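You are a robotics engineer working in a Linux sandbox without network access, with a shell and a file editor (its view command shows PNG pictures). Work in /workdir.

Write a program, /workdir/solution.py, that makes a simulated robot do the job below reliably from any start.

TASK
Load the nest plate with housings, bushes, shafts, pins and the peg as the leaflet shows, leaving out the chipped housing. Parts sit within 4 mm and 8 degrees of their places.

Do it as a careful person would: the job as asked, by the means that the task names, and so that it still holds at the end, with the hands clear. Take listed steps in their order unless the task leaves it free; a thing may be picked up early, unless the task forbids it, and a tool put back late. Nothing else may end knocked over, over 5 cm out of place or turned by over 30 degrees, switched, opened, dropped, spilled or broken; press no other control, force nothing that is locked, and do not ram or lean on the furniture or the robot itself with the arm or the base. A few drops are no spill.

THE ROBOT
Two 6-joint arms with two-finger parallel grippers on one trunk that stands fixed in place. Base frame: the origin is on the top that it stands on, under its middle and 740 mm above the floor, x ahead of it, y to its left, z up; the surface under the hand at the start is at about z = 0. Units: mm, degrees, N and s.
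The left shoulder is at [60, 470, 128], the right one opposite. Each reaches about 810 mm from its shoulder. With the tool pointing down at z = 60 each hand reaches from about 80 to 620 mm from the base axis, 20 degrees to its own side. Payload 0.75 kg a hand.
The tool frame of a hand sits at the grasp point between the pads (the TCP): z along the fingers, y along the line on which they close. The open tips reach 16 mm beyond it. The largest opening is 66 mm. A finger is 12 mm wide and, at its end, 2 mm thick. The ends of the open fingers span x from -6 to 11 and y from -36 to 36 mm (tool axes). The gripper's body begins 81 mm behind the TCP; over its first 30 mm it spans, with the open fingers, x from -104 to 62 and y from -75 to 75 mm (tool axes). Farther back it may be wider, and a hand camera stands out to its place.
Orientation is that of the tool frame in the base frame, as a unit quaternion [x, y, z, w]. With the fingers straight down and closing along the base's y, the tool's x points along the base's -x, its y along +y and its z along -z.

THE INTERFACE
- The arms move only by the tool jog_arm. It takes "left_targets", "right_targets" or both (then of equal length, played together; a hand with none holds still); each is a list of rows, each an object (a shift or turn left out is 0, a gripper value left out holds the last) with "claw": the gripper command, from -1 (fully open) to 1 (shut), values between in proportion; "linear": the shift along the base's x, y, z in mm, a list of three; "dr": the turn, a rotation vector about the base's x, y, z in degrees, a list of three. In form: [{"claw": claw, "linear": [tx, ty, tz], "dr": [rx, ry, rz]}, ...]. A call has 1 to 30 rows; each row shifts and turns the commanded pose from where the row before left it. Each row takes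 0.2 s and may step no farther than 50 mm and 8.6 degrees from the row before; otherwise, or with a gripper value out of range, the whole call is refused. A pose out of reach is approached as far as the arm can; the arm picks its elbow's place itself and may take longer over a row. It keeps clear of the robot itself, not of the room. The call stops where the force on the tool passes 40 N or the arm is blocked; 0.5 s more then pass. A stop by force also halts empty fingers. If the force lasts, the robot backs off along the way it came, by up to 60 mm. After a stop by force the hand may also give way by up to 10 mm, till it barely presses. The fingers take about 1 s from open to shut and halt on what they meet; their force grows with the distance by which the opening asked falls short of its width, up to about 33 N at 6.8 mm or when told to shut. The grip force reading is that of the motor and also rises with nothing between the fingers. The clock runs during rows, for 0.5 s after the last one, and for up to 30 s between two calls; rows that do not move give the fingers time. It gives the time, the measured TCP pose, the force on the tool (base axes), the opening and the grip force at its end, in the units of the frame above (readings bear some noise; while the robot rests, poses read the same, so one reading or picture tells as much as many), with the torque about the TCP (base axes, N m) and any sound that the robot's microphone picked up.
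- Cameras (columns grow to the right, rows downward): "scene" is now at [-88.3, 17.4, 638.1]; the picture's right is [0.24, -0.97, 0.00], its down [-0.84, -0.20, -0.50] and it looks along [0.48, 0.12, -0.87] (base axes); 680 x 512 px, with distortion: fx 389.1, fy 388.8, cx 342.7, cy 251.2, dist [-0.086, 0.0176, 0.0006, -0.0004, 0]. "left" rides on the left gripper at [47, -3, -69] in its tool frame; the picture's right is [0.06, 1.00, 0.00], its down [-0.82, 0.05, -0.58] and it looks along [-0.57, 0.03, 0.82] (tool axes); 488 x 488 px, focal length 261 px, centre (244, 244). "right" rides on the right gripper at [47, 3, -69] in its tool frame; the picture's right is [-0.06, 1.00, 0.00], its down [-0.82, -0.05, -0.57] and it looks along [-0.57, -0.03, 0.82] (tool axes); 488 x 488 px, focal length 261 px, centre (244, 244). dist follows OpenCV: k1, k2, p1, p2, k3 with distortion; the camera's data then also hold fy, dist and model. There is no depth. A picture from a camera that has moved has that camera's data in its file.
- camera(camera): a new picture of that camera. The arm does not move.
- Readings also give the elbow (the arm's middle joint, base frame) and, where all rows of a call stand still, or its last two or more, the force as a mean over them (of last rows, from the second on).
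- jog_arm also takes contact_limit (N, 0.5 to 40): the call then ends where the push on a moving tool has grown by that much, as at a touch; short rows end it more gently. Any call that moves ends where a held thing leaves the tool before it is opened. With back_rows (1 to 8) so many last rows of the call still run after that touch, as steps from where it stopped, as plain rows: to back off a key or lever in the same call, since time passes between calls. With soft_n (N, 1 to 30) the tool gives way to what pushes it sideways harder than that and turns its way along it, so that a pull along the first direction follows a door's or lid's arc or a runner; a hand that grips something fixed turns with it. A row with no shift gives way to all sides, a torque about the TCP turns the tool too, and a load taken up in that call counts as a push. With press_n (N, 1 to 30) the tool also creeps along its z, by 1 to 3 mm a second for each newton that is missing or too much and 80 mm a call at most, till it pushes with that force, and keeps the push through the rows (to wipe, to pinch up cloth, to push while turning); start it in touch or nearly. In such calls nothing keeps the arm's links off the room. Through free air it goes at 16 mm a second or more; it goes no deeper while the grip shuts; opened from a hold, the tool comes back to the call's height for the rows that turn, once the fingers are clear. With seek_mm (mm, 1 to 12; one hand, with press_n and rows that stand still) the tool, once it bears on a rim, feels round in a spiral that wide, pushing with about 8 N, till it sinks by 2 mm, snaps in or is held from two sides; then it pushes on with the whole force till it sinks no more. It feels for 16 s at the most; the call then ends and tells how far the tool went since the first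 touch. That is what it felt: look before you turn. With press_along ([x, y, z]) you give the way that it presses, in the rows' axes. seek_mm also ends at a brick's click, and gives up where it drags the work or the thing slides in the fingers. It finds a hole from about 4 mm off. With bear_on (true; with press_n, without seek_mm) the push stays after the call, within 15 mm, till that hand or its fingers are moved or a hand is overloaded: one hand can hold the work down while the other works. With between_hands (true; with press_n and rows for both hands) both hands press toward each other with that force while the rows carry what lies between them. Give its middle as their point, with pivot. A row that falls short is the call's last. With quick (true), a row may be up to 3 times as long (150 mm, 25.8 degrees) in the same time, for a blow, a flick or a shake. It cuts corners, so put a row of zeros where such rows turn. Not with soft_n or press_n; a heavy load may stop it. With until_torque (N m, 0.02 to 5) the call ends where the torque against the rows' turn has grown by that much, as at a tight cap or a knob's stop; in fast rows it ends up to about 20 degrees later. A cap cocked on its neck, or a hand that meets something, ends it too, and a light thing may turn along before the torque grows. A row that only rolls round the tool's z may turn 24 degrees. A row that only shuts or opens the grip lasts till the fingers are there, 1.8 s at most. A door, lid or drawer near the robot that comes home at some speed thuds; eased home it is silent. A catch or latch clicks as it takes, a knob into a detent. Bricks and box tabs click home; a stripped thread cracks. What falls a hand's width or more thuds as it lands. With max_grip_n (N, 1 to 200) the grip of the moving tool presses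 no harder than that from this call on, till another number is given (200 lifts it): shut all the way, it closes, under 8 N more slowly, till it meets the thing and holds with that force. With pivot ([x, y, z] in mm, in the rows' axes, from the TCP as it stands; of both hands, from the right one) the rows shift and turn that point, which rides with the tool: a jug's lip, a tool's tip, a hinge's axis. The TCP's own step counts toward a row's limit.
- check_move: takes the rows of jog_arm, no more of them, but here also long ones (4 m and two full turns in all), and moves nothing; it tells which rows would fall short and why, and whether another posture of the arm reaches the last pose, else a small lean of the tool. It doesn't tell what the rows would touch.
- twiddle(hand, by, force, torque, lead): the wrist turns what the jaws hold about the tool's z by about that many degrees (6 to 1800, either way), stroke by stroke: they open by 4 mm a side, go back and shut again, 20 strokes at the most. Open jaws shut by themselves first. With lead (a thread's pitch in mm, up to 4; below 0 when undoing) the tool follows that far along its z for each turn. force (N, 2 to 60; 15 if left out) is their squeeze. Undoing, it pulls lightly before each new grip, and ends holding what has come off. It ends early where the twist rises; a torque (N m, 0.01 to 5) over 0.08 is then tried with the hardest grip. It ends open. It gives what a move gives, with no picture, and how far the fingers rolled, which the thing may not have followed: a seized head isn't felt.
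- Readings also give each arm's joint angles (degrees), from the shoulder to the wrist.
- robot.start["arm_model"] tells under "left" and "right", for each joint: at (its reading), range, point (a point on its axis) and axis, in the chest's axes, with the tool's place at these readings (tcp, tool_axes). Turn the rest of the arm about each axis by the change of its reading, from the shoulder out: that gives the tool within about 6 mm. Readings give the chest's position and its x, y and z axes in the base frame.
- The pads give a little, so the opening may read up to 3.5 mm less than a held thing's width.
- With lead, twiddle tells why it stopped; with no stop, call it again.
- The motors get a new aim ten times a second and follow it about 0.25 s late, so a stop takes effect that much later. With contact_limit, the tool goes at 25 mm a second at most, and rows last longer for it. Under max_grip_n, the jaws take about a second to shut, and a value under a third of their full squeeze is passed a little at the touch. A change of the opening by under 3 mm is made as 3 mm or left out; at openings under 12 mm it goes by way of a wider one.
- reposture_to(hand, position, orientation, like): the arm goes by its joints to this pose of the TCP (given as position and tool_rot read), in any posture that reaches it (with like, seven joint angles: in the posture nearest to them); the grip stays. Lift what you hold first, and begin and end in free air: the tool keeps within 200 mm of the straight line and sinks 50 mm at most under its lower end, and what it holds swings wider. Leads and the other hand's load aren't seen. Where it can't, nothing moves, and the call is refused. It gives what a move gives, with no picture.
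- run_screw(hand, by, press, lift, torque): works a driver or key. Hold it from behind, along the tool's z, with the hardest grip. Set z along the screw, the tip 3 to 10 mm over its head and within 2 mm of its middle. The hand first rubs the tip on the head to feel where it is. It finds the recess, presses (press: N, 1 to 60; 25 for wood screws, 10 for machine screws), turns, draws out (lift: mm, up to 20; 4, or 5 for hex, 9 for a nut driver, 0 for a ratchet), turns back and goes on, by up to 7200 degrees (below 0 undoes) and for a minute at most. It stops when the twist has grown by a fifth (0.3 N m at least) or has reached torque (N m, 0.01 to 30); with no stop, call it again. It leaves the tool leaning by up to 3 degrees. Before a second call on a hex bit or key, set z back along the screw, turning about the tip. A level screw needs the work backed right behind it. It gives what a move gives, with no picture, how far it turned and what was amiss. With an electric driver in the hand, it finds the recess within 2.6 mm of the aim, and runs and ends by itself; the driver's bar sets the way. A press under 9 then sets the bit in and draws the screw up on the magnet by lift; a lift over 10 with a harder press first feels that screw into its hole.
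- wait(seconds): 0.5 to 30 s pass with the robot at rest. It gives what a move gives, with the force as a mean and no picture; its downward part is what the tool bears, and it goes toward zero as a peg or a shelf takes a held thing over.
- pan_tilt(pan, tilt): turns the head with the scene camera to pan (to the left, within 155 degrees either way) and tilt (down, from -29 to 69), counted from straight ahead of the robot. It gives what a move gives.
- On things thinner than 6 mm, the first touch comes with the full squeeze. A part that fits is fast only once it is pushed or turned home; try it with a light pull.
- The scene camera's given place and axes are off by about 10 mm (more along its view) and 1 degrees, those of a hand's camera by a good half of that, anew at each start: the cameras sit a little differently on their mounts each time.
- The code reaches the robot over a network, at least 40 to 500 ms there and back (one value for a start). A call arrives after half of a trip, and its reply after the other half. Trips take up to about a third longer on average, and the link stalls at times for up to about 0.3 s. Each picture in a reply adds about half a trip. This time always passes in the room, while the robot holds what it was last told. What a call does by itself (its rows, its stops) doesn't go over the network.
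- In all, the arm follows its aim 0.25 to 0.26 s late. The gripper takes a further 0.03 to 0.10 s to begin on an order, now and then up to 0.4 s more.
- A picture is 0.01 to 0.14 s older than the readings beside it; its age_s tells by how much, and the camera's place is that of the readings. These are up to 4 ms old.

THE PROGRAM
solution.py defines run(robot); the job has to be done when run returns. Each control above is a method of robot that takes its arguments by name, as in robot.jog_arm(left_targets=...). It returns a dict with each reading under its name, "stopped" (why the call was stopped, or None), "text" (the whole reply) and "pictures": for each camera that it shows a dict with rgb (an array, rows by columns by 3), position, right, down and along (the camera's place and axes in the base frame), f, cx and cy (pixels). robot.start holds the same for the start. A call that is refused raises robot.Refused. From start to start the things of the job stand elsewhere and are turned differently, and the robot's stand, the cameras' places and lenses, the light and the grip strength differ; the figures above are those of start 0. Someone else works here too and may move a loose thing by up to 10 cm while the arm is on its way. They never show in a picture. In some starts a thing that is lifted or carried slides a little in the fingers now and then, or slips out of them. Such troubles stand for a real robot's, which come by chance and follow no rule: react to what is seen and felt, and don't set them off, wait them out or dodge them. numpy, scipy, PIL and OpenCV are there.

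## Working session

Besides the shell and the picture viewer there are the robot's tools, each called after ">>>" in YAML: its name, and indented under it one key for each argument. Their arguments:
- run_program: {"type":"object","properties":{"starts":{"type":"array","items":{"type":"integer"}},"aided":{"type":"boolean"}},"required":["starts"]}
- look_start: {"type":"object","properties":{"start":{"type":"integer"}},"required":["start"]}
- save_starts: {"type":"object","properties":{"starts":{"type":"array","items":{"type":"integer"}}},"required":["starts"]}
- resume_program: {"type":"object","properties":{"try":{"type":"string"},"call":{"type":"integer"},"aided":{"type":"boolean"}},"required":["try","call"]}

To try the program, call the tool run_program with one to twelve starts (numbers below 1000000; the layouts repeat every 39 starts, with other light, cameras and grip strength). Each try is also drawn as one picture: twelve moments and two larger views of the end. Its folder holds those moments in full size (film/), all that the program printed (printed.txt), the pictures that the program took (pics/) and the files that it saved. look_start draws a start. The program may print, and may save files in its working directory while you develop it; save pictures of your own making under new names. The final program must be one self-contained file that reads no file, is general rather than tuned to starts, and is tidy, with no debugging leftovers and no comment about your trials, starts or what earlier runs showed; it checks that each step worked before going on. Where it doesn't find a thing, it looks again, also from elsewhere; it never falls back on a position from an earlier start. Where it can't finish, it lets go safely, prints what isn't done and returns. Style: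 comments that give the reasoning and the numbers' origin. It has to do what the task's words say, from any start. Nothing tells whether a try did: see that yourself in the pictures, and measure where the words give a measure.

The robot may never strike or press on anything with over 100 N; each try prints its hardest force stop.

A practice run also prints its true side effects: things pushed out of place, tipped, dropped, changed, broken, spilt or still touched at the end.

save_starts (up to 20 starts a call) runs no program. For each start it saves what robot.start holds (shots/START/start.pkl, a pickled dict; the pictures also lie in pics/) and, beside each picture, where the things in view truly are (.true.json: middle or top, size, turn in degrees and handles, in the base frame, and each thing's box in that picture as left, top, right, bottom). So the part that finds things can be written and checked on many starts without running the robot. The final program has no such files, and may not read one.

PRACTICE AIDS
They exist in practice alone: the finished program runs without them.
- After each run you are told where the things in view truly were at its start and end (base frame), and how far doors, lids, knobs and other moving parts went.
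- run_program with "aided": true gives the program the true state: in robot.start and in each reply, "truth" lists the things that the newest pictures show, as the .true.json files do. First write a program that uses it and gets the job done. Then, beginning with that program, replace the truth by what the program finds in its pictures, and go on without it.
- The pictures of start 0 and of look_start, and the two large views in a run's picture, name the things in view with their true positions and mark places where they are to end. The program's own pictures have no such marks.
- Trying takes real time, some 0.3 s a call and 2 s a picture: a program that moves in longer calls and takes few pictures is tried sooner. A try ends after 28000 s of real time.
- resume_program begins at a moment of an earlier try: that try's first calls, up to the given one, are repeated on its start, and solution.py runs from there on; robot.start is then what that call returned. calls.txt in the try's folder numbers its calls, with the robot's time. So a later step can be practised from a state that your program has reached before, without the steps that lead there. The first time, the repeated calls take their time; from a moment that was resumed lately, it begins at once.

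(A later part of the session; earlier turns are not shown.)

>>> run_program:
  starts: [412,413,414,415,416,417,418,419,420,421,422,423]

```text
start 412: the program ran to its end; ended at 1064 s after 490 calls; force stops 0; side effects: none; picture: runs/033_start412/film.png
truly, at the start (base frame, mm): printed housing middle [203.0, 323.0, 10.0], turned 78.0 degrees; printed housing middle [43.0, 265.0, 12.0], turned 46.0 degrees; flanged bush middle [352.0, -402.0, 11.0], turned -131.0 degrees; steel shaft middle [198.0, -309.0, 38.0], turned -90.0 degrees; thick pin middle [366.0, -273.0, 29.0], turned -56.0 degrees; printed housing middle [289.0, 282.0, 10.0], turned -115.0 degrees; printed housing middle [121.0, 90.0, 12.0], turned 45.0 degrees; flanged bush middle [322.0, -482.0, 11.0], turned -101.0 degrees; steel shaft middle [198.0, -365.0, 38.0], turned -90.0 degrees; thick pin middle [519.0, -339.0, 29.0], turned -105.0 degrees; printed housing middle [553.0, 255.0, 10.0], turned 69.0 degrees; printed housing middle [427.0, 394.0, 12.0], turned -49.0 degrees; flanged bush middle [433.0, 1.0, 11.0], turned -168.0 degrees; steel shaft middle [198.0, -421.0, 38.0], turned -90.0 degrees; thick pin middle [121.0, -253.0, 29.0], turned 10.0 degrees; ready peg middle [387.0, -203.0, 17.0], turned -62.0 degrees
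truly, at the end (base frame, mm): printed housing middle [233.0, 26.0, 24.0], turned 90.0 degrees; printed housing middle [231.0, 112.0, 26.0], turned 90.0 degrees; flanged bush middle [318.0, -58.0, 31.0], turned -86.0 degrees; steel shaft middle [234.0, 26.0, 47.0], turned -55.0 degrees; thick pin middle [232.0, 112.0, 43.0], turned -11.0 degrees; printed housing middle [319.0, 113.0, 24.0], turned -90.0 degrees; printed housing middle [317.0, 26.0, 26.0], turned 90.0 degrees; flanged bush middle [234.0, 26.0, 31.0], turned -29.0 degrees; steel shaft middle [318.0, -58.0, 47.0], turned -75.0 degrees; thick pin middle [317.0, 26.0, 43.0], turned -46.0 degrees; printed housing middle [318.0, -58.0, 24.0], turned 90.0 degrees; printed housing middle [232.0, -59.0, 26.0], turned -90.0 degrees; flanged bush middle [319.0, 114.0, 31.0], turned 176.0 degrees; steel shaft middle [319.0, 114.0, 47.0], turned 92.0 degrees; thick pin middle [233.0, -58.0, 43.0], turned -5.0 degrees; ready peg middle [318.0, -132.0, 35.0], turned -47.0 degrees
Looking again: a chipped housing stays where it is.
Looking again: a pin is not where it was.
The plate is loaded.

start 413: the program ran to its end; ended at 835 s after 492 calls; force stops 0; side effects: none; picture: runs/033_start413/film.png
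truly, at the start (base frame, mm): printed housing middle [163.0, 115.0, 10.0], turned 35.0 degrees; printed housing middle [216.0, 476.0, 12.0], turned 3.0 degrees; flanged bush middle [461.0, 75.0, 11.0], turned -21.0 degrees; steel shaft middle [317.0, -129.0, 38.0], turned -90.0 degrees; thick pin middle [346.0, -307.0, 29.0], turned 179.0 degrees; printed housing middle [198.0, 281.0, 10.0], turned 126.0 degrees; printed housing middle [315.0, 403.0, 12.0], turned -37.0 degrees; flanged bush middle [404.0, -325.0, 11.0], turned 94.0 degrees; steel shaft middle [316.0, -185.0, 38.0], turned -90.0 degrees; thick pin middle [149.0, -69.0, 29.0], turned -151.0 degrees; printed housing middle [322.0, 696.0, 10.0], turned -160.0 degrees; printed housing middle [467.0, 528.0, 12.0], turned -154.0 degrees; flanged bush middle [164.0, -307.0, 11.0], turned 111.0 degrees; steel shaft middle [316.0, -241.0, 38.0], turned -90.0 degrees; thick pin middle [297.0, -66.0, 29.0], turned -16.0 degrees; ready peg middle [549.0, -85.0, 17.0], turned 64.0 degrees
truly, at the end (base frame, mm): printed housing middle [369.0, 261.0, 24.0], turned 90.0 degrees; printed housing middle [281.0, 91.0, 26.0], turned 90.0 degrees; flanged bush middle [281.0, 176.0, 31.0], turned -44.0 degrees; steel shaft middle [370.0, 260.0, 47.0], turned -64.0 degrees; thick pin middle [280.0, 92.0, 43.0], turned -137.0 degrees; printed housing middle [368.0, 93.0, 24.0], turned 90.0 degrees; printed housing middle [283.0, 261.0, 26.0], turned -90.0 degrees; flanged bush middle [368.0, 93.0, 31.0], turned 48.0 degrees; steel shaft middle [281.0, 176.0, 47.0], turned -29.0 degrees; thick pin middle [368.0, 177.0, 43.0], turned -123.0 degrees; printed housing middle [281.0, 176.0, 24.0], turned 90.0 degrees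; printed housing middle [368.0, 177.0, 26.0], turned 89.0 degrees; flanged bush middle [370.0, 261.0, 31.0], turned -134.0 degrees; steel shaft middle [368.0, 94.0, 47.0], turned -75.0 degrees; thick pin middle [282.0, 261.0, 43.0], turned -2.0 degrees; ready peg middle [368.0, 18.0, 35.0], turned 75.0 degrees
Looking again: a chipped housing stays where it is.
Looking again: a bush may be standing on its head.
The plate is loaded.

start 414: the program ran to its end; ended at 912 s after 523 calls; force stops 0; side effects: none; picture: runs/033_start414/film.png
truly, at the start (base frame, mm): printed housing middle [283.0, 314.0, 10.0], turned 114.0 degrees; printed housing middle [325.0, 528.0, 12.0], turned -96.0 degrees; flanged bush middle [120.0, -305.0, 11.0], turned 35.0 degrees; steel shaft middle [239.0, -165.0, 38.0], turned -105.0 degrees; thick pin middle [158.0, -61.0, 29.0], turned 10.0 degrees; printed housing middle [46.0, 326.0, 10.0], turned 40.0 degrees; printed housing middle [388.0, 415.0, 12.0], turned 0.0 degrees; flanged bush middle [359.0, -295.0, 11.0], turned -138.0 degrees; steel shaft middle [224.0, -219.0, 38.0], turned -105.0 degrees; thick pin middle [309.0, -376.0, 29.0], turned 13.0 degrees; printed housing middle [473.0, 449.0, 10.0], turned 16.0 degrees; printed housing middle [492.0, 188.0, 12.0], turned 95.0 degrees; flanged bush middle [521.0, -346.0, 11.0], turned 25.0 degrees; steel shaft middle [209.0, -273.0, 38.0], turned -105.0 degrees; thick pin middle [444.0, -65.0, 29.0], turned -86.0 degrees; ready peg middle [309.0, -454.0, 17.0], turned -176.0 degrees
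truly, at the end (base frame, mm): printed housing middle [367.0, 163.0, 24.0], turned 90.0 degrees; printed housing middle [369.0, 76.0, 26.0], turned -90.0 degrees; flanged bush middle [368.0, 163.0, 31.0], turned 61.0 degrees; steel shaft middle [367.0, 163.0, 47.0], turned -75.0 degrees; thick pin middle [281.0, 163.0, 43.0], turned 24.0 degrees; printed housing middle [368.0, -8.0, 24.0], turned 90.0 degrees; printed housing middle [283.0, -8.0, 26.0], turned -90.0 degrees; flanged bush middle [282.0, 75.0, 31.0], turned -90.0 degrees; steel shaft middle [369.0, -7.0, 47.0], turned -106.0 degrees; thick pin middle [284.0, -8.0, 43.0], turned 58.0 degrees; printed housing middle [282.0, 76.0, 24.0], turned -90.0 degrees; printed housing middle [282.0, 163.0, 26.0], turned 90.0 degrees; flanged bush middle [369.0, -8.0, 31.0], turned 71.0 degrees; steel shaft middle [282.0, 75.0, 47.0], turned -91.0 degrees; thick pin middle [369.0, 76.0, 43.0], turned -54.0 degrees; ready peg middle [368.0, -82.0, 35.0], turned -131.0 degrees
Looking again: a chipped housing stays where it is.
Looking again: a bush has gone from under the hand.
The plate is loaded.

start 415: the program ran to its end; ended at 1154 s after 640 calls; force stops 0; side effects: none; picture: runs/033_start415/film.png
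truly, at the start (base frame, mm): printed housing middle [320.0, 146.0, 10.0], turned 15.0 degrees; printed housing middle [81.0, 257.0, 12.0], turned -65.0 degrees; flanged bush middle [126.0, -144.0, 11.0], turned 135.0 degrees; steel shaft middle [197.0, -316.0, 38.0], turned -74.0 degrees; thick pin middle [553.0, -343.0, 29.0], turned 81.0 degrees; printed housing middle [355.0, 257.0, 10.0], turned -120.0 degrees; flanged bush middle [470.0, -168.0, 11.0], turned -77.0 degrees; steel shaft middle [212.0, -370.0, 38.0], turned -74.0 degrees; thick pin middle [356.0, -514.0, 29.0], turned 86.0 degrees; printed housing middle [514.0, 306.0, 10.0], turned -97.0 degrees; printed housing middle [89.0, 100.0, 12.0], turned 142.0 degrees; flanged bush middle [395.0, -254.0, 11.0], turned -128.0 degrees; steel shaft middle [227.0, -424.0, 38.0], turned -74.0 degrees; thick pin middle [496.0, -243.0, 29.0], turned 145.0 degrees; ready peg middle [417.0, -331.0, 17.0], turned 19.0 degrees; chipped housing middle [445.0, 195.0, 10.0], turned -100.0 degrees
truly, at the end (base frame, mm): 
Looking again: a chipped housing stays where it is.
Looking again: a bush may be standing on its head.
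Looking again: a shaft would not go into A3.
Looking again: a shaft is not where it was.
Looking again: stopped in row 6 (right hand): the held thing left the tool.
The plate is loaded.

start 416: the program ran to its end; ended at 846 s after 458 calls; force stops 0; side effects: none; picture: runs/033_start416/film.png
truly, at the start (base frame, mm): printed housing middle [484.0, 296.0, 10.0], turned 33.0 degrees; printed housing middle [191.0, 389.0, 12.0], turned 124.0 degrees; flanged bush middle [135.0, 74.0, 11.0], turned 160.0 degrees; steel shaft middle [171.0, -169.0, 38.0], turned -101.0 degrees; thick pin middle [90.0, -312.0, 29.0], turned 88.0 degrees; printed housing middle [128.0, 276.0, 10.0], turned 146.0 degrees; printed housing middle [296.0, 406.0, 12.0], turned -137.0 degrees; flanged bush middle [321.0, -327.0, 11.0], turned -108.0 degrees; steel shaft middle [161.0, -224.0, 38.0], turned -101.0 degrees; thick pin middle [198.0, -368.0, 29.0], turned -12.0 degrees; printed housing middle [231.0, 287.0, 10.0], turned -160.0 degrees; printed housing middle [343.0, 594.0, 12.0], turned 176.0 degrees; flanged bush middle [405.0, -361.0, 11.0], turned -178.0 degrees; steel shaft middle [151.0, -279.0, 38.0], turned -101.0 degrees; thick pin middle [408.0, -129.0, 29.0], turned 91.0 degrees; ready peg middle [382.0, -9.0, 17.0], turned -11.0 degrees
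truly, at the end (base frame, mm): printed housing middle [317.0, -8.0, 24.0], turned -90.0 degrees; printed housing middle [231.0, -8.0, 26.0], turned -90.0 degrees; flanged bush middle [320.0, 161.0, 31.0], turned -141.0 degrees; steel shaft middle [319.0, 161.0, 47.0], turned -70.0 degrees; thick pin middle [230.0, -9.0, 43.0], turned 103.0 degrees; printed housing middle [232.0, 76.0, 24.0], turned 90.0 degrees; printed housing middle [318.0, 76.0, 26.0], turned -90.0 degrees; flanged bush middle [232.0, 76.0, 31.0], turned -62.0 degrees; steel shaft middle [316.0, -7.0, 47.0], turned -115.0 degrees; thick pin middle [318.0, 77.0, 43.0], turned -87.0 degrees; printed housing middle [319.0, 161.0, 24.0], turned -90.0 degrees; printed housing middle [233.0, 162.0, 26.0], turned 90.0 degrees; flanged bush middle [316.0, -8.0, 31.0], turned -134.0 degrees; steel shaft middle [232.0, 76.0, 47.0], turned -85.0 degrees; thick pin middle [233.0, 161.0, 43.0], turned 106.0 degrees; ready peg middle [318.0, -82.0, 35.0], turned 4.0 degrees
Looking again: a chipped housing stays where it is.
Looking again: a bush may be standing on its head.
Looking again: a peg has gone from under the hand.
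The plate is loaded.

start 417: the program ran to its end; ended at 1121 s after 533 calls; force stops 0; side effects: none; picture: runs/033_start417/film.png
truly, at the start (base frame, mm): printed housing middle [539.0, 287.0, 10.0], turned 83.0 degrees; printed housing middle [332.0, 337.0, 12.0], turned -84.0 degrees; flanged bush middle [563.0, -461.0, 11.0], turned 40.0 degrees; steel shaft middle [344.0, -275.0, 38.0], turned -88.0 degrees; thick pin middle [339.0, -473.0, 29.0], turned 59.0 degrees; printed housing middle [197.0, 408.0, 10.0], turned -103.0 degrees; printed housing middle [488.0, -53.0, 12.0], turned -144.0 degrees; flanged bush middle [104.0, -194.0, 11.0], turned 11.0 degrees; steel shaft middle [347.0, -331.0, 38.0], turned -88.0 degrees; thick pin middle [96.0, -256.0, 29.0], turned 48.0 degrees; printed housing middle [473.0, 72.0, 10.0], turned -171.0 degrees; printed housing middle [107.0, 262.0, 12.0], turned 39.0 degrees; flanged bush middle [313.0, -530.0, 11.0], turned 152.0 degrees; steel shaft middle [349.0, -387.0, 38.0], turned -88.0 degrees; thick pin middle [221.0, -156.0, 29.0], turned -28.0 degrees; ready peg middle [481.0, -201.0, 17.0], turned 31.0 degrees
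truly, at the end (base frame, mm): printed housing middle [367.0, 61.0, 24.0], turned 90.0 degrees; printed housing middle [369.0, -24.0, 26.0], turned -90.0 degrees; flanged bush middle [367.0, 61.0, 31.0], turned 102.0 degrees; steel shaft middle [284.0, -23.0, 47.0], turned -58.0 degrees; thick pin middle [284.0, 61.0, 43.0], turned 133.0 degrees; printed housing middle [369.0, -107.0, 24.0], turned 90.0 degrees; printed housing middle [282.0, -107.0, 26.0], turned -90.0 degrees; flanged bush middle [370.0, -106.0, 31.0], turned -20.0 degrees; steel shaft middle [370.0, -106.0, 47.0], turned -87.0 degrees; thick pin middle [369.0, -24.0, 43.0], turned 32.0 degrees; printed housing middle [283.0, -23.0, 24.0], turned 90.0 degrees; printed housing middle [283.0, 61.0, 26.0], turned 90.0 degrees; flanged bush middle [283.0, -23.0, 31.0], turned -179.0 degrees; steel shaft middle [367.0, 62.0, 47.0], turned -14.0 degrees; thick pin middle [282.0, -107.0, 43.0], turned 32.0 degrees; ready peg middle [368.0, -182.0, 35.0], turned 31.0 degrees
Looking again: a chipped housing stays where it is.
Looking again: a bush does not seem to sit in A1.
Looking again: a peg may be standing on its head.
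The plate is loaded.

start 418: the program ran to its end; ended at 894 s after 499 calls; force stops 0; side effects: none; picture: runs/033_start418/film.png
truly, at the start (base frame, mm): printed housing middle [560.0, 317.0, 10.0], turned 101.0 degrees; printed housing middle [118.0, 257.0, 12.0], turned -173.0 degrees; flanged bush middle [459.0, -122.0, 11.0], turned -59.0 degrees; steel shaft middle [270.0, -319.0, 38.0], turned -90.0 degrees; thick pin middle [140.0, -171.0, 29.0], turned -34.0 degrees; printed housing middle [464.0, 71.0, 10.0], turned -77.0 degrees; printed housing middle [267.0, 407.0, 12.0], turned 176.0 degrees; flanged bush middle [399.0, -401.0, 11.0], turned -60.0 degrees; steel shaft middle [270.0, -375.0, 38.0], turned -90.0 degrees; thick pin middle [449.0, -175.0, 29.0], turned 6.0 degrees; printed housing middle [342.0, 310.0, 10.0], turned 91.0 degrees; printed housing middle [421.0, 438.0, 12.0], turned 117.0 degrees; flanged bush middle [200.0, -258.0, 11.0], turned -68.0 degrees; steel shaft middle [270.0, -431.0, 38.0], turned -90.0 degrees; thick pin middle [131.0, -317.0, 29.0], turned 52.0 degrees; ready peg middle [593.0, -307.0, 17.0], turned 111.0 degrees
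truly, at the end (base frame, mm): printed housing middle [283.0, -24.0, 24.0], turned 90.0 degrees; printed housing middle [282.0, 61.0, 26.0], turned -90.0 degrees; flanged bush middle [368.0, 64.0, 31.0], turned 43.0 degrees; steel shaft middle [368.0, 64.0, 47.0], turned -63.0 degrees; thick pin middle [368.0, -24.0, 43.0], turned -64.0 degrees; printed housing middle [367.0, -109.0, 24.0], turned -90.0 degrees; printed housing middle [368.0, -23.0, 26.0], turned 90.0 degrees; flanged bush middle [367.0, -108.0, 31.0], turned -30.0 degrees; steel shaft middle [283.0, -25.0, 47.0], turned -75.0 degrees; thick pin middle [282.0, 60.0, 43.0], turned 35.0 degrees; printed housing middle [368.0, 63.0, 24.0], turned 90.0 degrees; printed housing middle [283.0, -109.0, 26.0], turned 90.0 degrees; flanged bush middle [283.0, -24.0, 31.0], turned -69.0 degrees; steel shaft middle [367.0, -108.0, 47.0], turned -90.0 degrees; thick pin middle [284.0, -110.0, 43.0], turned 29.0 degrees; ready peg middle [368.0, -182.0, 35.0], turned 79.0 degrees
Looking again: a chipped housing stays where it is.
Looking again: a green housing does not seem to sit in A3.
The plate is loaded.

start 419: the program ran to its end; ended at 933 s after 542 calls; force stops 0; side effects: none; picture: runs/033_start419/film.png
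truly, at the start (base frame, mm): printed housing middle [301.0, 297.0, 10.0], turned 73.0 degrees; printed housing middle [188.0, 402.0, 12.0], turned 89.0 degrees; flanged bush middle [456.0, -7.0, 11.0], turned 97.0 degrees; steel shaft middle [309.0, -230.0, 38.0], turned -79.0 degrees; thick pin middle [243.0, -446.0, 29.0], turned 155.0 degrees; printed housing middle [108.0, 191.0, 10.0], turned 97.0 degrees; printed housing middle [534.0, 512.0, 12.0], turned 151.0 degrees; flanged bush middle [492.0, -86.0, 11.0], turned -46.0 degrees; steel shaft middle [319.0, -285.0, 38.0], turned -79.0 degrees; thick pin middle [71.0, -297.0, 29.0], turned 120.0 degrees; printed housing middle [387.0, 420.0, 10.0], turned -155.0 degrees; printed housing middle [329.0, 531.0, 12.0], turned -108.0 degrees; flanged bush middle [75.0, -185.0, 11.0], turned 71.0 degrees; steel shaft middle [330.0, -340.0, 38.0], turned -79.0 degrees; thick pin middle [216.0, -207.0, 29.0], turned 109.0 degrees; ready peg middle [558.0, -276.0, 17.0], turned -109.0 degrees
truly, at the end (base frame, mm): printed housing middle [369.0, 162.0, 24.0], turned 90.0 degrees; printed housing middle [283.0, -7.0, 26.0], turned 90.0 degrees; flanged bush middle [369.0, 162.0, 31.0], turned 81.0 degrees; steel shaft middle [370.0, -7.0, 47.0], turned -40.0 degrees; thick pin middle [284.0, -6.0, 43.0], turned -146.0 degrees; printed housing middle [369.0, -8.0, 24.0], turned 90.0 degrees; printed housing middle [281.0, 163.0, 26.0], turned 90.0 degrees; flanged bush middle [370.0, -8.0, 31.0], turned -35.0 degrees; steel shaft middle [368.0, 162.0, 47.0], turned -5.0 degrees; thick pin middle [280.0, 163.0, 43.0], turned 104.0 degrees; printed housing middle [283.0, 76.0, 24.0], turned 90.0 degrees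; printed housing middle [369.0, 78.0, 26.0], turned -90.0 degrees; flanged bush middle [283.0, 76.0, 31.0], turned 55.0 degrees; steel shaft middle [283.0, 77.0, 47.0], turned -36.0 degrees; thick pin middle [369.0, 78.0, 43.0], turned 137.0 degrees; ready peg middle [368.0, -82.0, 35.0], turned -19.0 degrees
Looking again: a chipped housing stays where it is.
Looking again: a green housing has gone from under the hand.
Looking again: a peg may be standing on its head.
The plate is loaded.

start 420: the program ran to its end; ended at 927 s after 508 calls; force stops 0; side effects: none; picture: runs/033_start420/film.png
truly, at the start (base frame, mm): printed housing middle [140.0, -57.0, 10.0], turned 106.0 degrees; printed housing middle [509.0, 356.0, 12.0], turned 90.0 degrees; flanged bush middle [84.0, 58.0, 11.0], turned -33.0 degrees; steel shaft middle [235.0, -236.0, 38.0], turned -87.0 degrees; thick pin middle [120.0, -133.0, 29.0], turned -18.0 degrees; printed housing middle [376.0, 388.0, 10.0], turned -17.0 degrees; printed housing middle [331.0, 502.0, 12.0], turned 135.0 degrees; flanged bush middle [427.0, -118.0, 11.0], turned 36.0 degrees; steel shaft middle [238.0, -292.0, 38.0], turned -87.0 degrees; thick pin middle [385.0, -397.0, 29.0], turned -59.0 degrees; printed housing middle [132.0, 249.0, 10.0], turned 41.0 degrees; printed housing middle [40.0, 304.0, 12.0], turned 177.0 degrees; flanged bush middle [109.0, -287.0, 11.0], turned -104.0 degrees; steel shaft middle [240.0, -348.0, 38.0], turned -87.0 degrees; thick pin middle [388.0, -187.0, 29.0], turned -36.0 degrees; ready peg middle [260.0, -130.0, 17.0], turned 177.0 degrees
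truly, at the end (base frame, mm): printed housing middle [317.0, -7.0, 24.0], turned 90.0 degrees; printed housing middle [233.0, 161.0, 26.0], turned 90.0 degrees; flanged bush middle [317.0, 161.0, 31.0], turned -91.0 degrees; steel shaft middle [317.0, 161.0, 47.0], turned -36.0 degrees; thick pin middle [234.0, 160.0, 43.0], turned 13.0 degrees; printed housing middle [231.0, 78.0, 24.0], turned -90.0 degrees; printed housing middle [232.0, -8.0, 26.0], turned 90.0 degrees; flanged bush middle [231.0, 79.0, 31.0], turned 64.0 degrees; steel shaft middle [318.0, -6.0, 47.0], turned -70.0 degrees; thick pin middle [233.0, -8.0, 43.0], turned 1.0 degrees; printed housing middle [317.0, 161.0, 24.0], turned 90.0 degrees; printed housing middle [319.0, 76.0, 26.0], turned -90.0 degrees; flanged bush middle [318.0, -6.0, 31.0], turned -114.0 degrees; steel shaft middle [231.0, 79.0, 47.0], turned -46.0 degrees; thick pin middle [319.0, 75.0, 43.0], turned -19.0 degrees; ready peg middle [318.0, -82.0, 35.0], turned 148.0 degrees
Looking again: a blue housing has gone from under the hand.
Looking again: a peg may be standing on its head.
The plate is loaded.

start 421: the program ran to its end; ended at 893 s after 539 calls; force stops 0; side effects: none; picture: runs/033_start421/film.png
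truly, at the start (base frame, mm): printed housing middle [361.0, 353.0, 10.0], turned 154.0 degrees; printed housing middle [297.0, 238.0, 12.0], turned -28.0 degrees; flanged bush middle [162.0, -315.0, 11.0], turned -46.0 degrees; steel shaft middle [345.0, -253.0, 38.0], turned -94.0 degrees; thick pin middle [221.0, 16.0, 29.0], turned 149.0 degrees; printed housing middle [398.0, 542.0, 10.0], turned 15.0 degrees; printed housing middle [171.0, 257.0, 12.0], turned 59.0 degrees; flanged bush middle [552.0, -307.0, 11.0], turned 145.0 degrees; steel shaft middle [341.0, -308.0, 38.0], turned -94.0 degrees; thick pin middle [210.0, -438.0, 29.0], turned -140.0 degrees; printed housing middle [234.0, 403.0, 10.0], turned -120.0 degrees; printed housing middle [585.0, 256.0, 12.0], turned 11.0 degrees; flanged bush middle [137.0, -238.0, 11.0], turned -45.0 degrees; steel shaft middle [337.0, -364.0, 38.0], turned -94.0 degrees; thick pin middle [101.0, -94.0, 29.0], turned 101.0 degrees; ready peg middle [459.0, -51.0, 17.0], turned 47.0 degrees
truly, at the end (base frame, mm): printed housing middle [368.0, -59.0, 24.0], turned 90.0 degrees; printed housing middle [282.0, 111.0, 26.0], turned -90.0 degrees; flanged bush middle [368.0, -59.0, 31.0], turned -46.0 degrees; steel shaft middle [283.0, 25.0, 47.0], turned -80.0 degrees; thick pin middle [283.0, 112.0, 43.0], turned 88.0 degrees; printed housing middle [283.0, 26.0, 24.0], turned -90.0 degrees; printed housing middle [368.0, 26.0, 26.0], turned 90.0 degrees; flanged bush middle [369.0, 113.0, 31.0], turned 146.0 degrees; steel shaft middle [368.0, -59.0, 47.0], turned -95.0 degrees; thick pin middle [282.0, -57.0, 43.0], turned -87.0 degrees; printed housing middle [369.0, 113.0, 24.0], turned -90.0 degrees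; printed housing middle [282.0, -57.0, 26.0], turned -90.0 degrees; flanged bush middle [283.0, 25.0, 31.0], turned -77.0 degrees; steel shaft middle [369.0, 113.0, 47.0], turned -53.0 degrees; thick pin middle [368.0, 27.0, 43.0], turned 131.0 degrees; ready peg middle [368.0, -132.0, 35.0], turned 47.0 degrees
Looking again: a chipped housing stays where it is.
Looking again: stopped in row 7 (right hand): the held thing left the tool.
The plate is loaded.

start 422: the program ran to its end; ended at 851 s after 472 calls; force stops 0; side effects: none; picture: runs/033_start422/film.png
truly, at the start (base frame, mm): printed housing middle [447.0, 130.0, 10.0], turned -11.0 degrees; printed housing middle [473.0, 565.0, 12.0], turned 8.0 degrees; flanged bush middle [285.0, -103.0, 11.0], turned -30.0 degrees; steel shaft middle [220.0, -169.0, 38.0], turned -90.0 degrees; thick pin middle [355.0, -225.0, 29.0], turned -126.0 degrees; printed housing middle [96.0, 286.0, 10.0], turned 13.0 degrees; printed housing middle [312.0, 396.0, 12.0], turned 20.0 degrees; flanged bush middle [23.0, -122.0, 11.0], turned -46.0 degrees; steel shaft middle [220.0, -225.0, 38.0], turned -90.0 degrees; thick pin middle [340.0, -306.0, 29.0], turned -109.0 degrees; printed housing middle [440.0, 428.0, 10.0], turned -166.0 degrees; printed housing middle [277.0, 493.0, 12.0], turned 20.0 degrees; flanged bush middle [252.0, -404.0, 11.0], turned -103.0 degrees; steel shaft middle [220.0, -281.0, 38.0], turned -90.0 degrees; thick pin middle [516.0, -182.0, 29.0], turned -41.0 degrees; ready peg middle [403.0, 66.0, 17.0], turned 139.0 degrees
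truly, at the end (base frame, mm): printed housing middle [232.0, 126.0, 24.0], turned -90.0 degrees; printed housing middle [233.0, 211.0, 26.0], turned -90.0 degrees; flanged bush middle [317.0, 214.0, 31.0], turned 2.0 degrees; steel shaft middle [317.0, 214.0, 47.0], turned -58.0 degrees; thick pin middle [233.0, 41.0, 43.0], turned -96.0 degrees; printed housing middle [317.0, 213.0, 24.0], turned 90.0 degrees; printed housing middle [233.0, 42.0, 26.0], turned -90.0 degrees; flanged bush middle [233.0, 125.0, 31.0], turned -90.0 degrees; steel shaft middle [318.0, 42.0, 47.0], turned -119.0 degrees; thick pin middle [233.0, 211.0, 43.0], turned -20.0 degrees; printed housing middle [319.0, 41.0, 24.0], turned 90.0 degrees; printed housing middle [317.0, 126.0, 26.0], turned -90.0 degrees; flanged bush middle [318.0, 41.0, 31.0], turned -28.0 degrees; steel shaft middle [233.0, 126.0, 47.0], turned -59.0 degrees; thick pin middle [317.0, 126.0, 43.0], turned 4.0 degrees; ready peg middle [318.0, -32.0, 35.0], turned 139.0 degrees
Looking again: a chipped housing stays where it is.
The plate is loaded.

start 423: the program ran to its end; ended at 4338 s after 1542 calls; force stops 0; side effects: np shaft on the floor; picture: runs/033_start423/film.png
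truly, at the start (base frame, mm): printed housing middle [146.0, 312.0, 10.0], turned -104.0 degrees; printed housing middle [141.0, 168.0, 12.0], turned -107.0 degrees; flanged bush middle [459.0, 94.0, 11.0], turned 92.0 degrees; steel shaft middle [189.0, -129.0, 38.0], turned -64.0 degrees; thick pin middle [475.0, 170.0, 29.0], turned 116.0 degrees; printed housing middle [279.0, 401.0, 10.0], turned 44.0 degrees; printed housing middle [607.0, 514.0, 12.0], turned -42.0 degrees; flanged bush middle [590.0, -166.0, 11.0], turned -1.0 degrees; steel shaft middle [213.0, -180.0, 38.0], turned -64.0 degrees; thick pin middle [607.0, -223.0, 29.0], turned 179.0 degrees; printed housing middle [501.0, 474.0, 10.0], turned -11.0 degrees; printed housing middle [351.0, 539.0, 12.0], turned 18.0 degrees; flanged bush middle [392.0, -88.0, 11.0], turned -165.0 degrees; steel shaft middle [238.0, -230.0, 38.0], turned -64.0 degrees; thick pin middle [421.0, -157.0, 29.0], turned 23.0 degrees; ready peg middle [468.0, -98.0, 17.0], turned -32.0 degrees
truly, at the end (base frame, mm): printed housing middle [283.0, 177.0, 24.0], turned -90.0 degrees; printed housing middle [368.0, 176.0, 26.0], turned -91.0 degrees; flanged bush middle [283.0, 177.0, 31.0], turned 47.0 degrees; steel shaft middle [-672.0, -276.0, -732.0], turned -75.0 degrees; thick pin middle [475.0, 170.0, 29.0], turned 116.0 degrees; printed housing middle [367.0, 263.0, 24.0], turned 90.0 degrees; printed housing middle [283.0, 263.0, 26.0], turned -90.0 degrees; flanged bush middle [367.0, 90.0, 31.0], turned 61.0 degrees; steel shaft middle [366.0, 90.0, 47.0], turned 56.0 degrees; thick pin middle [607.0, -223.0, 29.0], turned 179.0 degrees; printed housing middle [367.0, 91.0, 24.0], turned -90.0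 degrees; printed housing middle [283.0, 91.0, 26.0], turned -91.0 degrees; flanged bush middle [367.0, 264.0, 31.0], turned -136.0 degrees; steel shaft middle [367.0, 263.0, 47.0], turned 20.0 degrees; thick pin middle [421.0, -157.0, 29.0], turned 23.0 degrees; ready peg middle [468.0, -98.0, 17.0], turned -32.0 degrees
Looking again: a green housing has gone from under the hand.
Looking again: a chipped housing stays where it is.
Looking again: stopped in row 7 (left hand): the held thing left the tool.
Looking again: the fingers missed a shaft.
Looking again: a shaft is not where it was.
Looking again: no hand can get at a shaft.
Looking again: the hand does not get down to a shaft.
Looking again: the fingers missed a shaft.
Looking again: the fingers missed a shaft.
Not done: no shaft is seated in B2.
Not done: no pin is seated in A2.
Not done: no pin is seated in B1.
Not done: no pin is seated in B3.
Not done: no peg is seated in READY.
```

View /workdir/runs/033_start423/film.png

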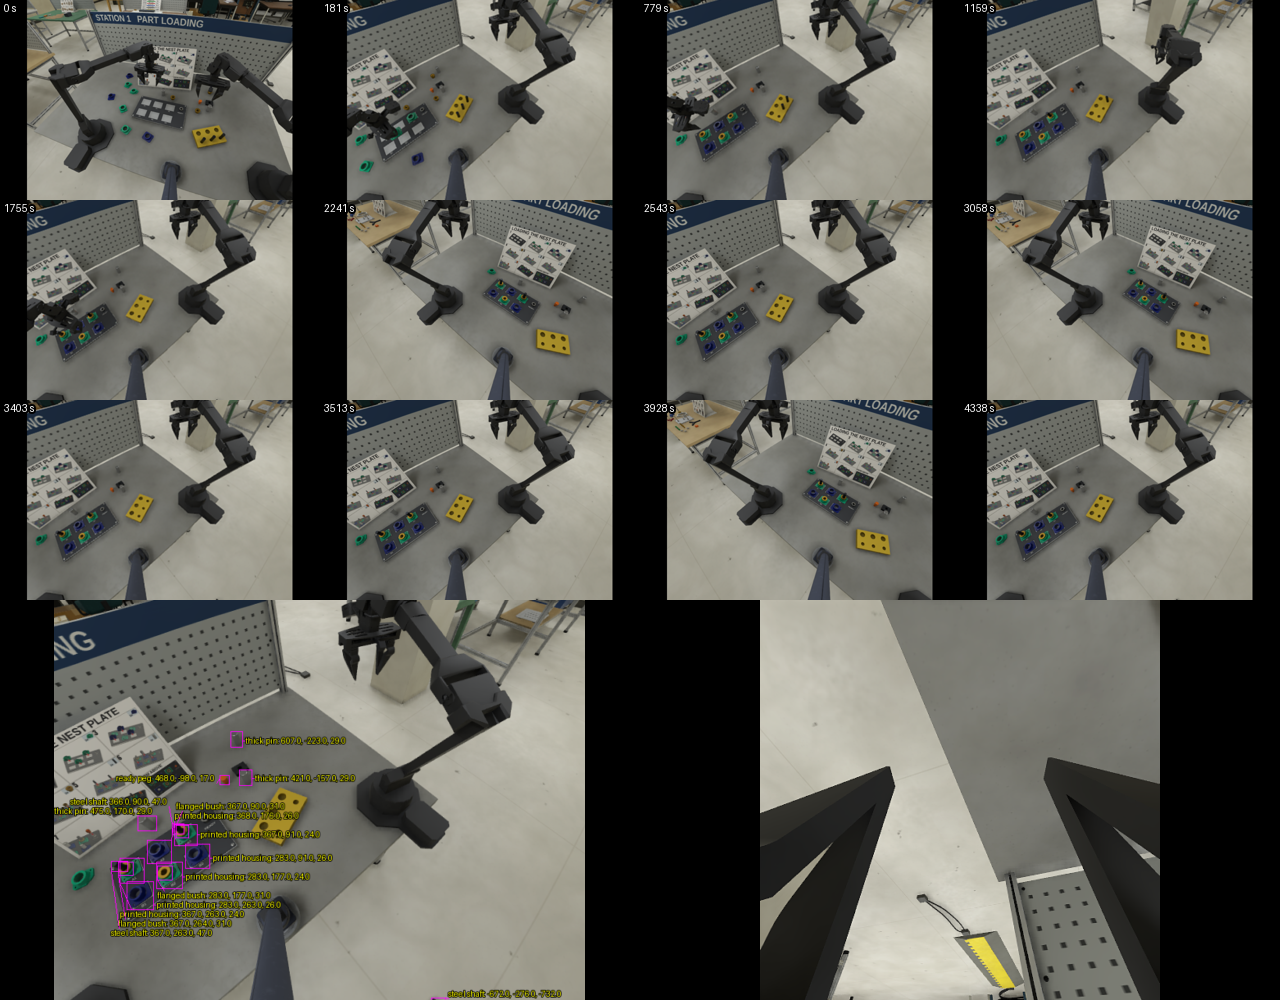

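View /workdir/runs/033_start415/film.png

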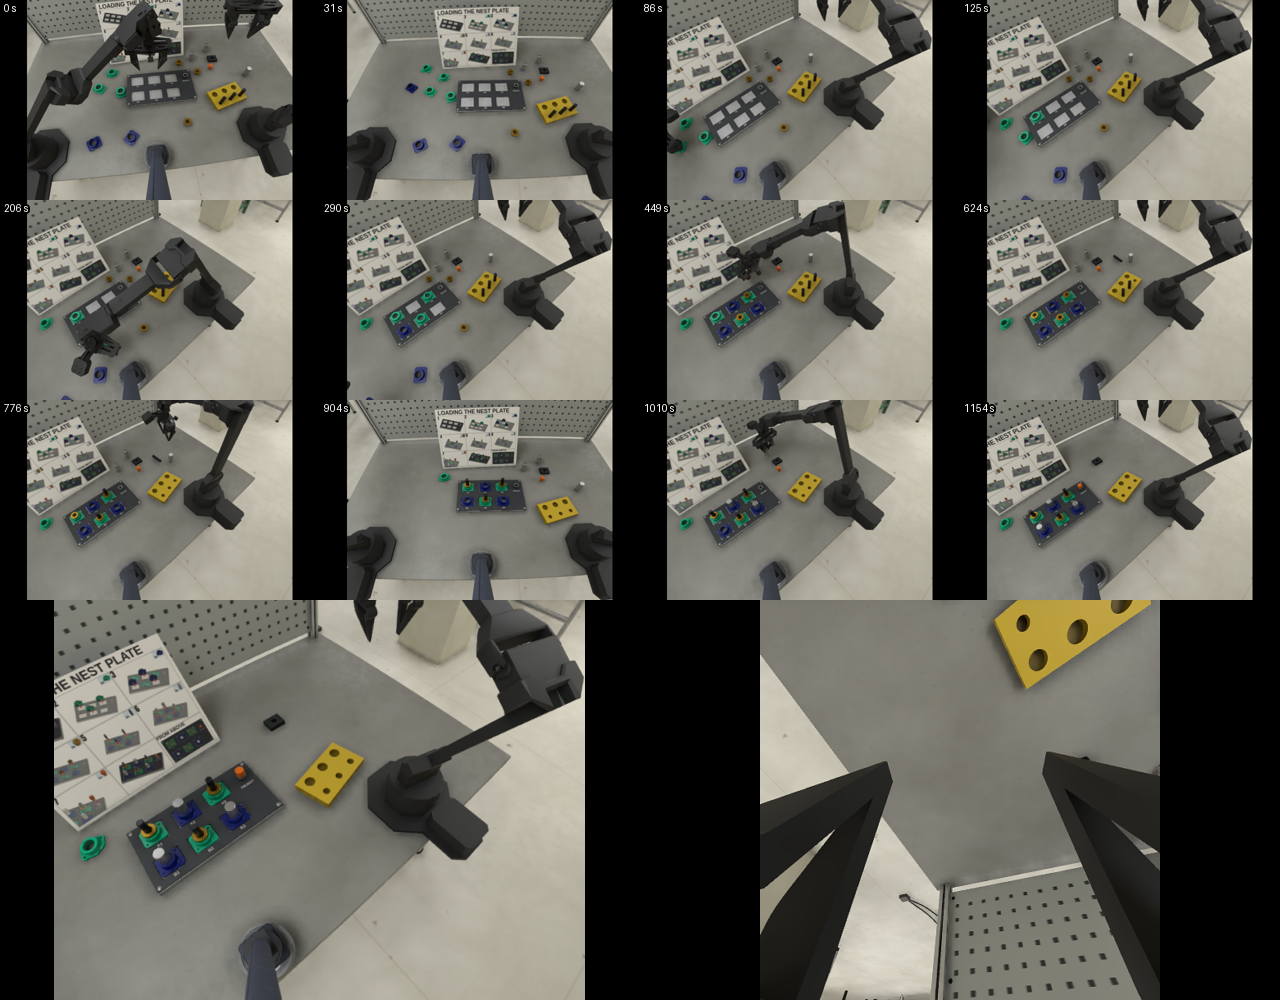

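```bash
cd /workdir; ls runs/033_start423 runs/033_start423/pics | head -30; grep -n "left the tool" runs/033_start423/calls.txt | cut -c1-200; head -c 600 runs/033_start423/calls.txt; cat /tmp/m.py; cat w/replay.py
```

```text
runs/033_start423:
calls.txt
film
film.png
pics
printed.txt
solution.py

runs/033_start423/pics:
000_left.json
000_left.png
000_right.json
000_right.png
000_scene.json
000_scene.png
005_scene.json
005_scene.png
007_left.json
007_left.png
010_left.json
010_left.png
012_left.json
012_left.png
015_left.json
015_left.png
017_left.json
017_left.png
020_left.json
020_left.png
023_right.json
1 1.9 s reposture_to
2 4.1 s reposture_to
3 5.4 s pan_tilt
4 5.6 s camera
5 10.0 s jog_arm
6 10.2 s camera
7 13.6 s jog_arm
8 13.8 s camera
9 17.5 s jog_arm
10 17.7 s camera
11 21.5 s jog_arm
12 21.6 s camera
13 25.4 s jog_arm
14 25.5 s camera
15 29.5 s jog_arm
16 29.6 s camera
17 34.6 s jog_arm
18 34.8 s camera
19 37.4 s jog_arm
20 37.6 s camera
21 40.3 s jog_arm
22 40.4 s camera
23 43.0 s jog_arm
24 43.2 s camera
25 45.8 s jog_arm
26 46.0 s camera
27 51.4 s jog_arm
28 51.5 s camera
29 53.1 s pan_tilt
30 53.2 s camera
31 57.3 s pan_tilt
32 57.5 s camera
33 60.8 s pan_tilt
34 60.9 s camera
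35 import sys,cv2,numpy as np
d=sys.argv[1]; out=sys.argv[2]; names=sys.argv[3:]
ims=[]
for n in names:
    im=cv2.imread(f'{d}/pics/{n}.png'); im=cv2.resize(im,(488,488)) ; cv2.putText(im,n,(5,20),0,0.6,(0,255,255),2); ims.append(im)
while len(ims)%4: ims.append(np.zeros_like(ims[0]))
cv2.imwrite(out,np.vstack([np.hstack(ims[i:i+4]) for i in range(0,len(ims),4)]))
# offline replay of an old run with its own code, to get states.pkl
import sys,pickle,os,glob,cv2
d=glob.glob(f'/workdir/runs/{sys.argv[1]}*')[0]
src=open(d+'/solution.py').read();src=src[:src.index('import pickle, time, traceback')]+open('/workdir/w/rec.py').read()
start,log,_=pickle.load(open(d+'/rec.pkl','rb'))
class Fake:
    Refused=ValueError
    def __init__(s): s.start=start;s.i=0
    def __getattr__(s,n):
        def call(**k):
            name,kk,r=log[s.i];s.i+=1;assert name==n
            if r.get('pictures'): r=dict(r,pictures={c:dict(p,rgb=cv2.imdecode(p['rgb'],1)) for c,p in r['pictures'].items()})
            return r
        return call
os.makedirs('/tmp/rp'+sys.argv[1],exist_ok=True);os.chdir('/tmp/rp'+sys.argv[1])
g={};exec(src,g);g['run'](Fake())
os.system(f'cp states.pkl {d}/');print(sorted(pickle.load(open('states.pkl','rb'))))
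```

```bash
cd /workdir && d=runs/033_start423; sed -n '290,420p' $d/calls.txt | awk '{printf "%s:%s:%s ", $1,$2,substr($4,1,3)}'; echo; ls $d/pics | grep png | sed -n '100,200p' | tr '\n' ' '; cat $d/pics/007_left.json; ls $d/film
```

```text
290:521.0:cam 291:533.3:jog 292:533.5:cam 293:537.1:jog 294:537.3:cam 295:540.9:jog 296:541.1:cam 297:556.4:jog 298:561.9:jog 299:562.0:cam 300:565.7:jog 301:565.8:cam 302:569.4:jog 303:569.6:cam 304:573.9:jog 305:575.6:pan 306:575.7:cam 307:579.1:pan 308:579.2:cam 309:582.3:pan 310:582.5:cam 311:588.2:jog 312:588.4:cam 313:592.0:jog 314:592.2:cam 315:595.8:jog 316:596.0:cam 317:609.6:jog 318:609.8:cam 319:613.4:jog 320:613.6:cam 321:617.2:jog 322:617.4:cam 323:633.3:jog 324:633.5:cam 325:636.5:jog 326:636.7:cam 327:640.4:jog 328:640.5:cam 329:652.4:jog 330:652.6:cam 331:656.2:jog 332:656.4:cam 333:660.0:jog 334:660.1:cam 335:674.5:jog 336:674.7:cam 337:678.3:jog 338:678.5:cam 339:682.1:jog 340:682.3:cam 341:695.3:jog 342:695.4:cam 343:699.0:jog 344:699.2:cam 345:702.9:jog 346:703.0:cam 347:716.0:jog 348:716.1:cam 349:719.8:jog 350:719.9:cam 351:723.6:jog 352:723.8:cam 353:736.9:jog 354:738.6:jog 355:738.8:cam 356:740.7:jog 357:742.4:jog 358:743.9:jog 359:745.4:jog 360:747.5:jog 361:751.4:jog 362:751.5:cam 363:755.2:jog 364:755.3:cam 365:759.0:jog 366:759.1:cam 367:773.9:jog 368:779.4:jog 369:779.6:cam 370:783.2:jog 371:783.4:cam 372:787.0:jog 373:787.2:cam 374:791.5:jog 375:793.1:pan 376:793.3:cam 377:796.6:pan 378:796.7:cam 379:799.9:pan 380:800.0:cam 381:805.6:jog 382:805.8:cam 383:808.8:jog 384:809.0:cam 385:812.0:jog 386:812.2:cam 387:827.7:jog 388:827.9:cam 389:831.5:jog 390:831.7:cam 391:835.3:jog 392:835.5:cam 393:848.5:jog 394:848.7:cam 395:852.3:jog 396:852.5:cam 397:856.1:jog 398:856.2:cam 399:870.1:jog 400:870.3:cam 401:873.9:jog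 402:874.0:cam 403:877.7:jog 404:877.8:cam 405:894.0:jog 406:895.4:jog 407:895.6:cam 408:897.7:jog 409:897.8:cam 410:900.0:jog 411:901.5:jog 412:903.0:jog 413:904.5:jog 414:905.9:jog 415:907.8:jog 416:909.9:jog 417:915.0:jog 418:915.2:cam 419:916.8:jog 420:917.0:cam 
1141_right.png 1143_right.png 1145_right.png 1147_right.png 1149_right.png 1151_right.png 1153_right.png 1155_right.png 1157_right.png 1159_right.png 1161_right.png 1165_left.png 1167_left.png 1169_left.png 1171_left.png 1173_left.png 1175_left.png 1178_right.png 117_left.png 1180_right.png 1182_right.png 1184_right.png 1186_right.png 1188_right.png 1190_right.png 1192_right.png 1194_right.png 1197_right.png 119_left.png 1204_right.png 1206_right.png 1208_right.png 1211_right.png 1213_right.png 1215_right.png 1218_left.png 1220_left.png 1222_left.png 1224_left.png 1226_left.png 1228_left.png 122_left.png 1231_scene.png 1233_scene.png 1235_scene.png 1237_right.png 1239_right.png 1241_right.png 1243_right.png 1245_right.png 1247_right.png 1250_left.png 1252_left.png 1254_left.png 1257_right.png 1259_right.png 1261_right.png 1264_left.png 1266_left.png 1268_left.png 1271_right.png 1273_right.png 1275_right.png 1277_right.png 1280_right.png 1282_right.png 1285_left.png 1287_left.png 1289_left.png 1292_right.png 1294_right.png 1296_right.png 1299_left.png 1301_left.png 1303_left.png 1306_right.png 1308_right.png 130_left.png 1310_right.png 1313_left.png 1315_left.png 1317_left.png 1320_right.png 1322_right.png 1324_right.png 1328_left.png 132_left.png 1330_left.png 1332_left.png 1335_right.png 1337_right.png 1339_right.png 1342_left.png 1344_left.png 1346_left.png 1349_right.png 134_left.png 1351_right.png 1353_right.png 1356_left.png 1358_left.png {"position": [215.9, 288.1, 307.0], "right": [0.7122, 0.702, -0.0017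], "down": [0.577, -0.584, 0.5709], "along": [0.3998, -0.4076, -0.821], "f": 261.2, "cx": 244.0, "cy": 244.0, "age_s": 0.108}00_0s.png
01_181s.png
02_779s.png
03_1159s.png
04_1755s.png
05_2241s.png
06_2543s.png
07_3058s.png
08_3403s.png
09_3513s.png
10_3928s.png
11_4338s.png
```

```bash
cd /workdir && d=runs/033_start423; sed -n '262,292p' $d/calls.txt | awk '{printf "%s:%s:%s ", $1,$2,substr($4,1,3)}'; echo; N=$(ls $d/pics | grep png | sed 's/.png//' | sort -n | awk -F_ '$1>=275 && $1<=305' | head -12); echo $N; python3 /tmp/m.py $d w/a.jpg $N
```

```text
262:459.8:cam 263:461.4:jog 264:462.9:jog 265:464.8:jog 266:466.6:jog 267:471.1:jog 268:472.4:jog 269:474.3:jog 270:476.0:jog 271:476.1:cam 272:483.4:jog 273:489.3:jog 274:489.5:cam 275:491.6:jog 276:491.8:cam 277:493.9:jog 278:495.6:jog 279:496.9:jog 280:498.8:jog 281:500.6:jog 282:502.1:jog 283:503.0:rep 284:508.9:jog 285:513.2:jog 286:513.4:cam 287:517.0:jog 288:517.2:cam 289:520.8:jog 290:521.0:cam 291:533.3:jog 292:533.5:cam 
276_right 278_right 280_right 287_right 289_right 296_right 298_right
```

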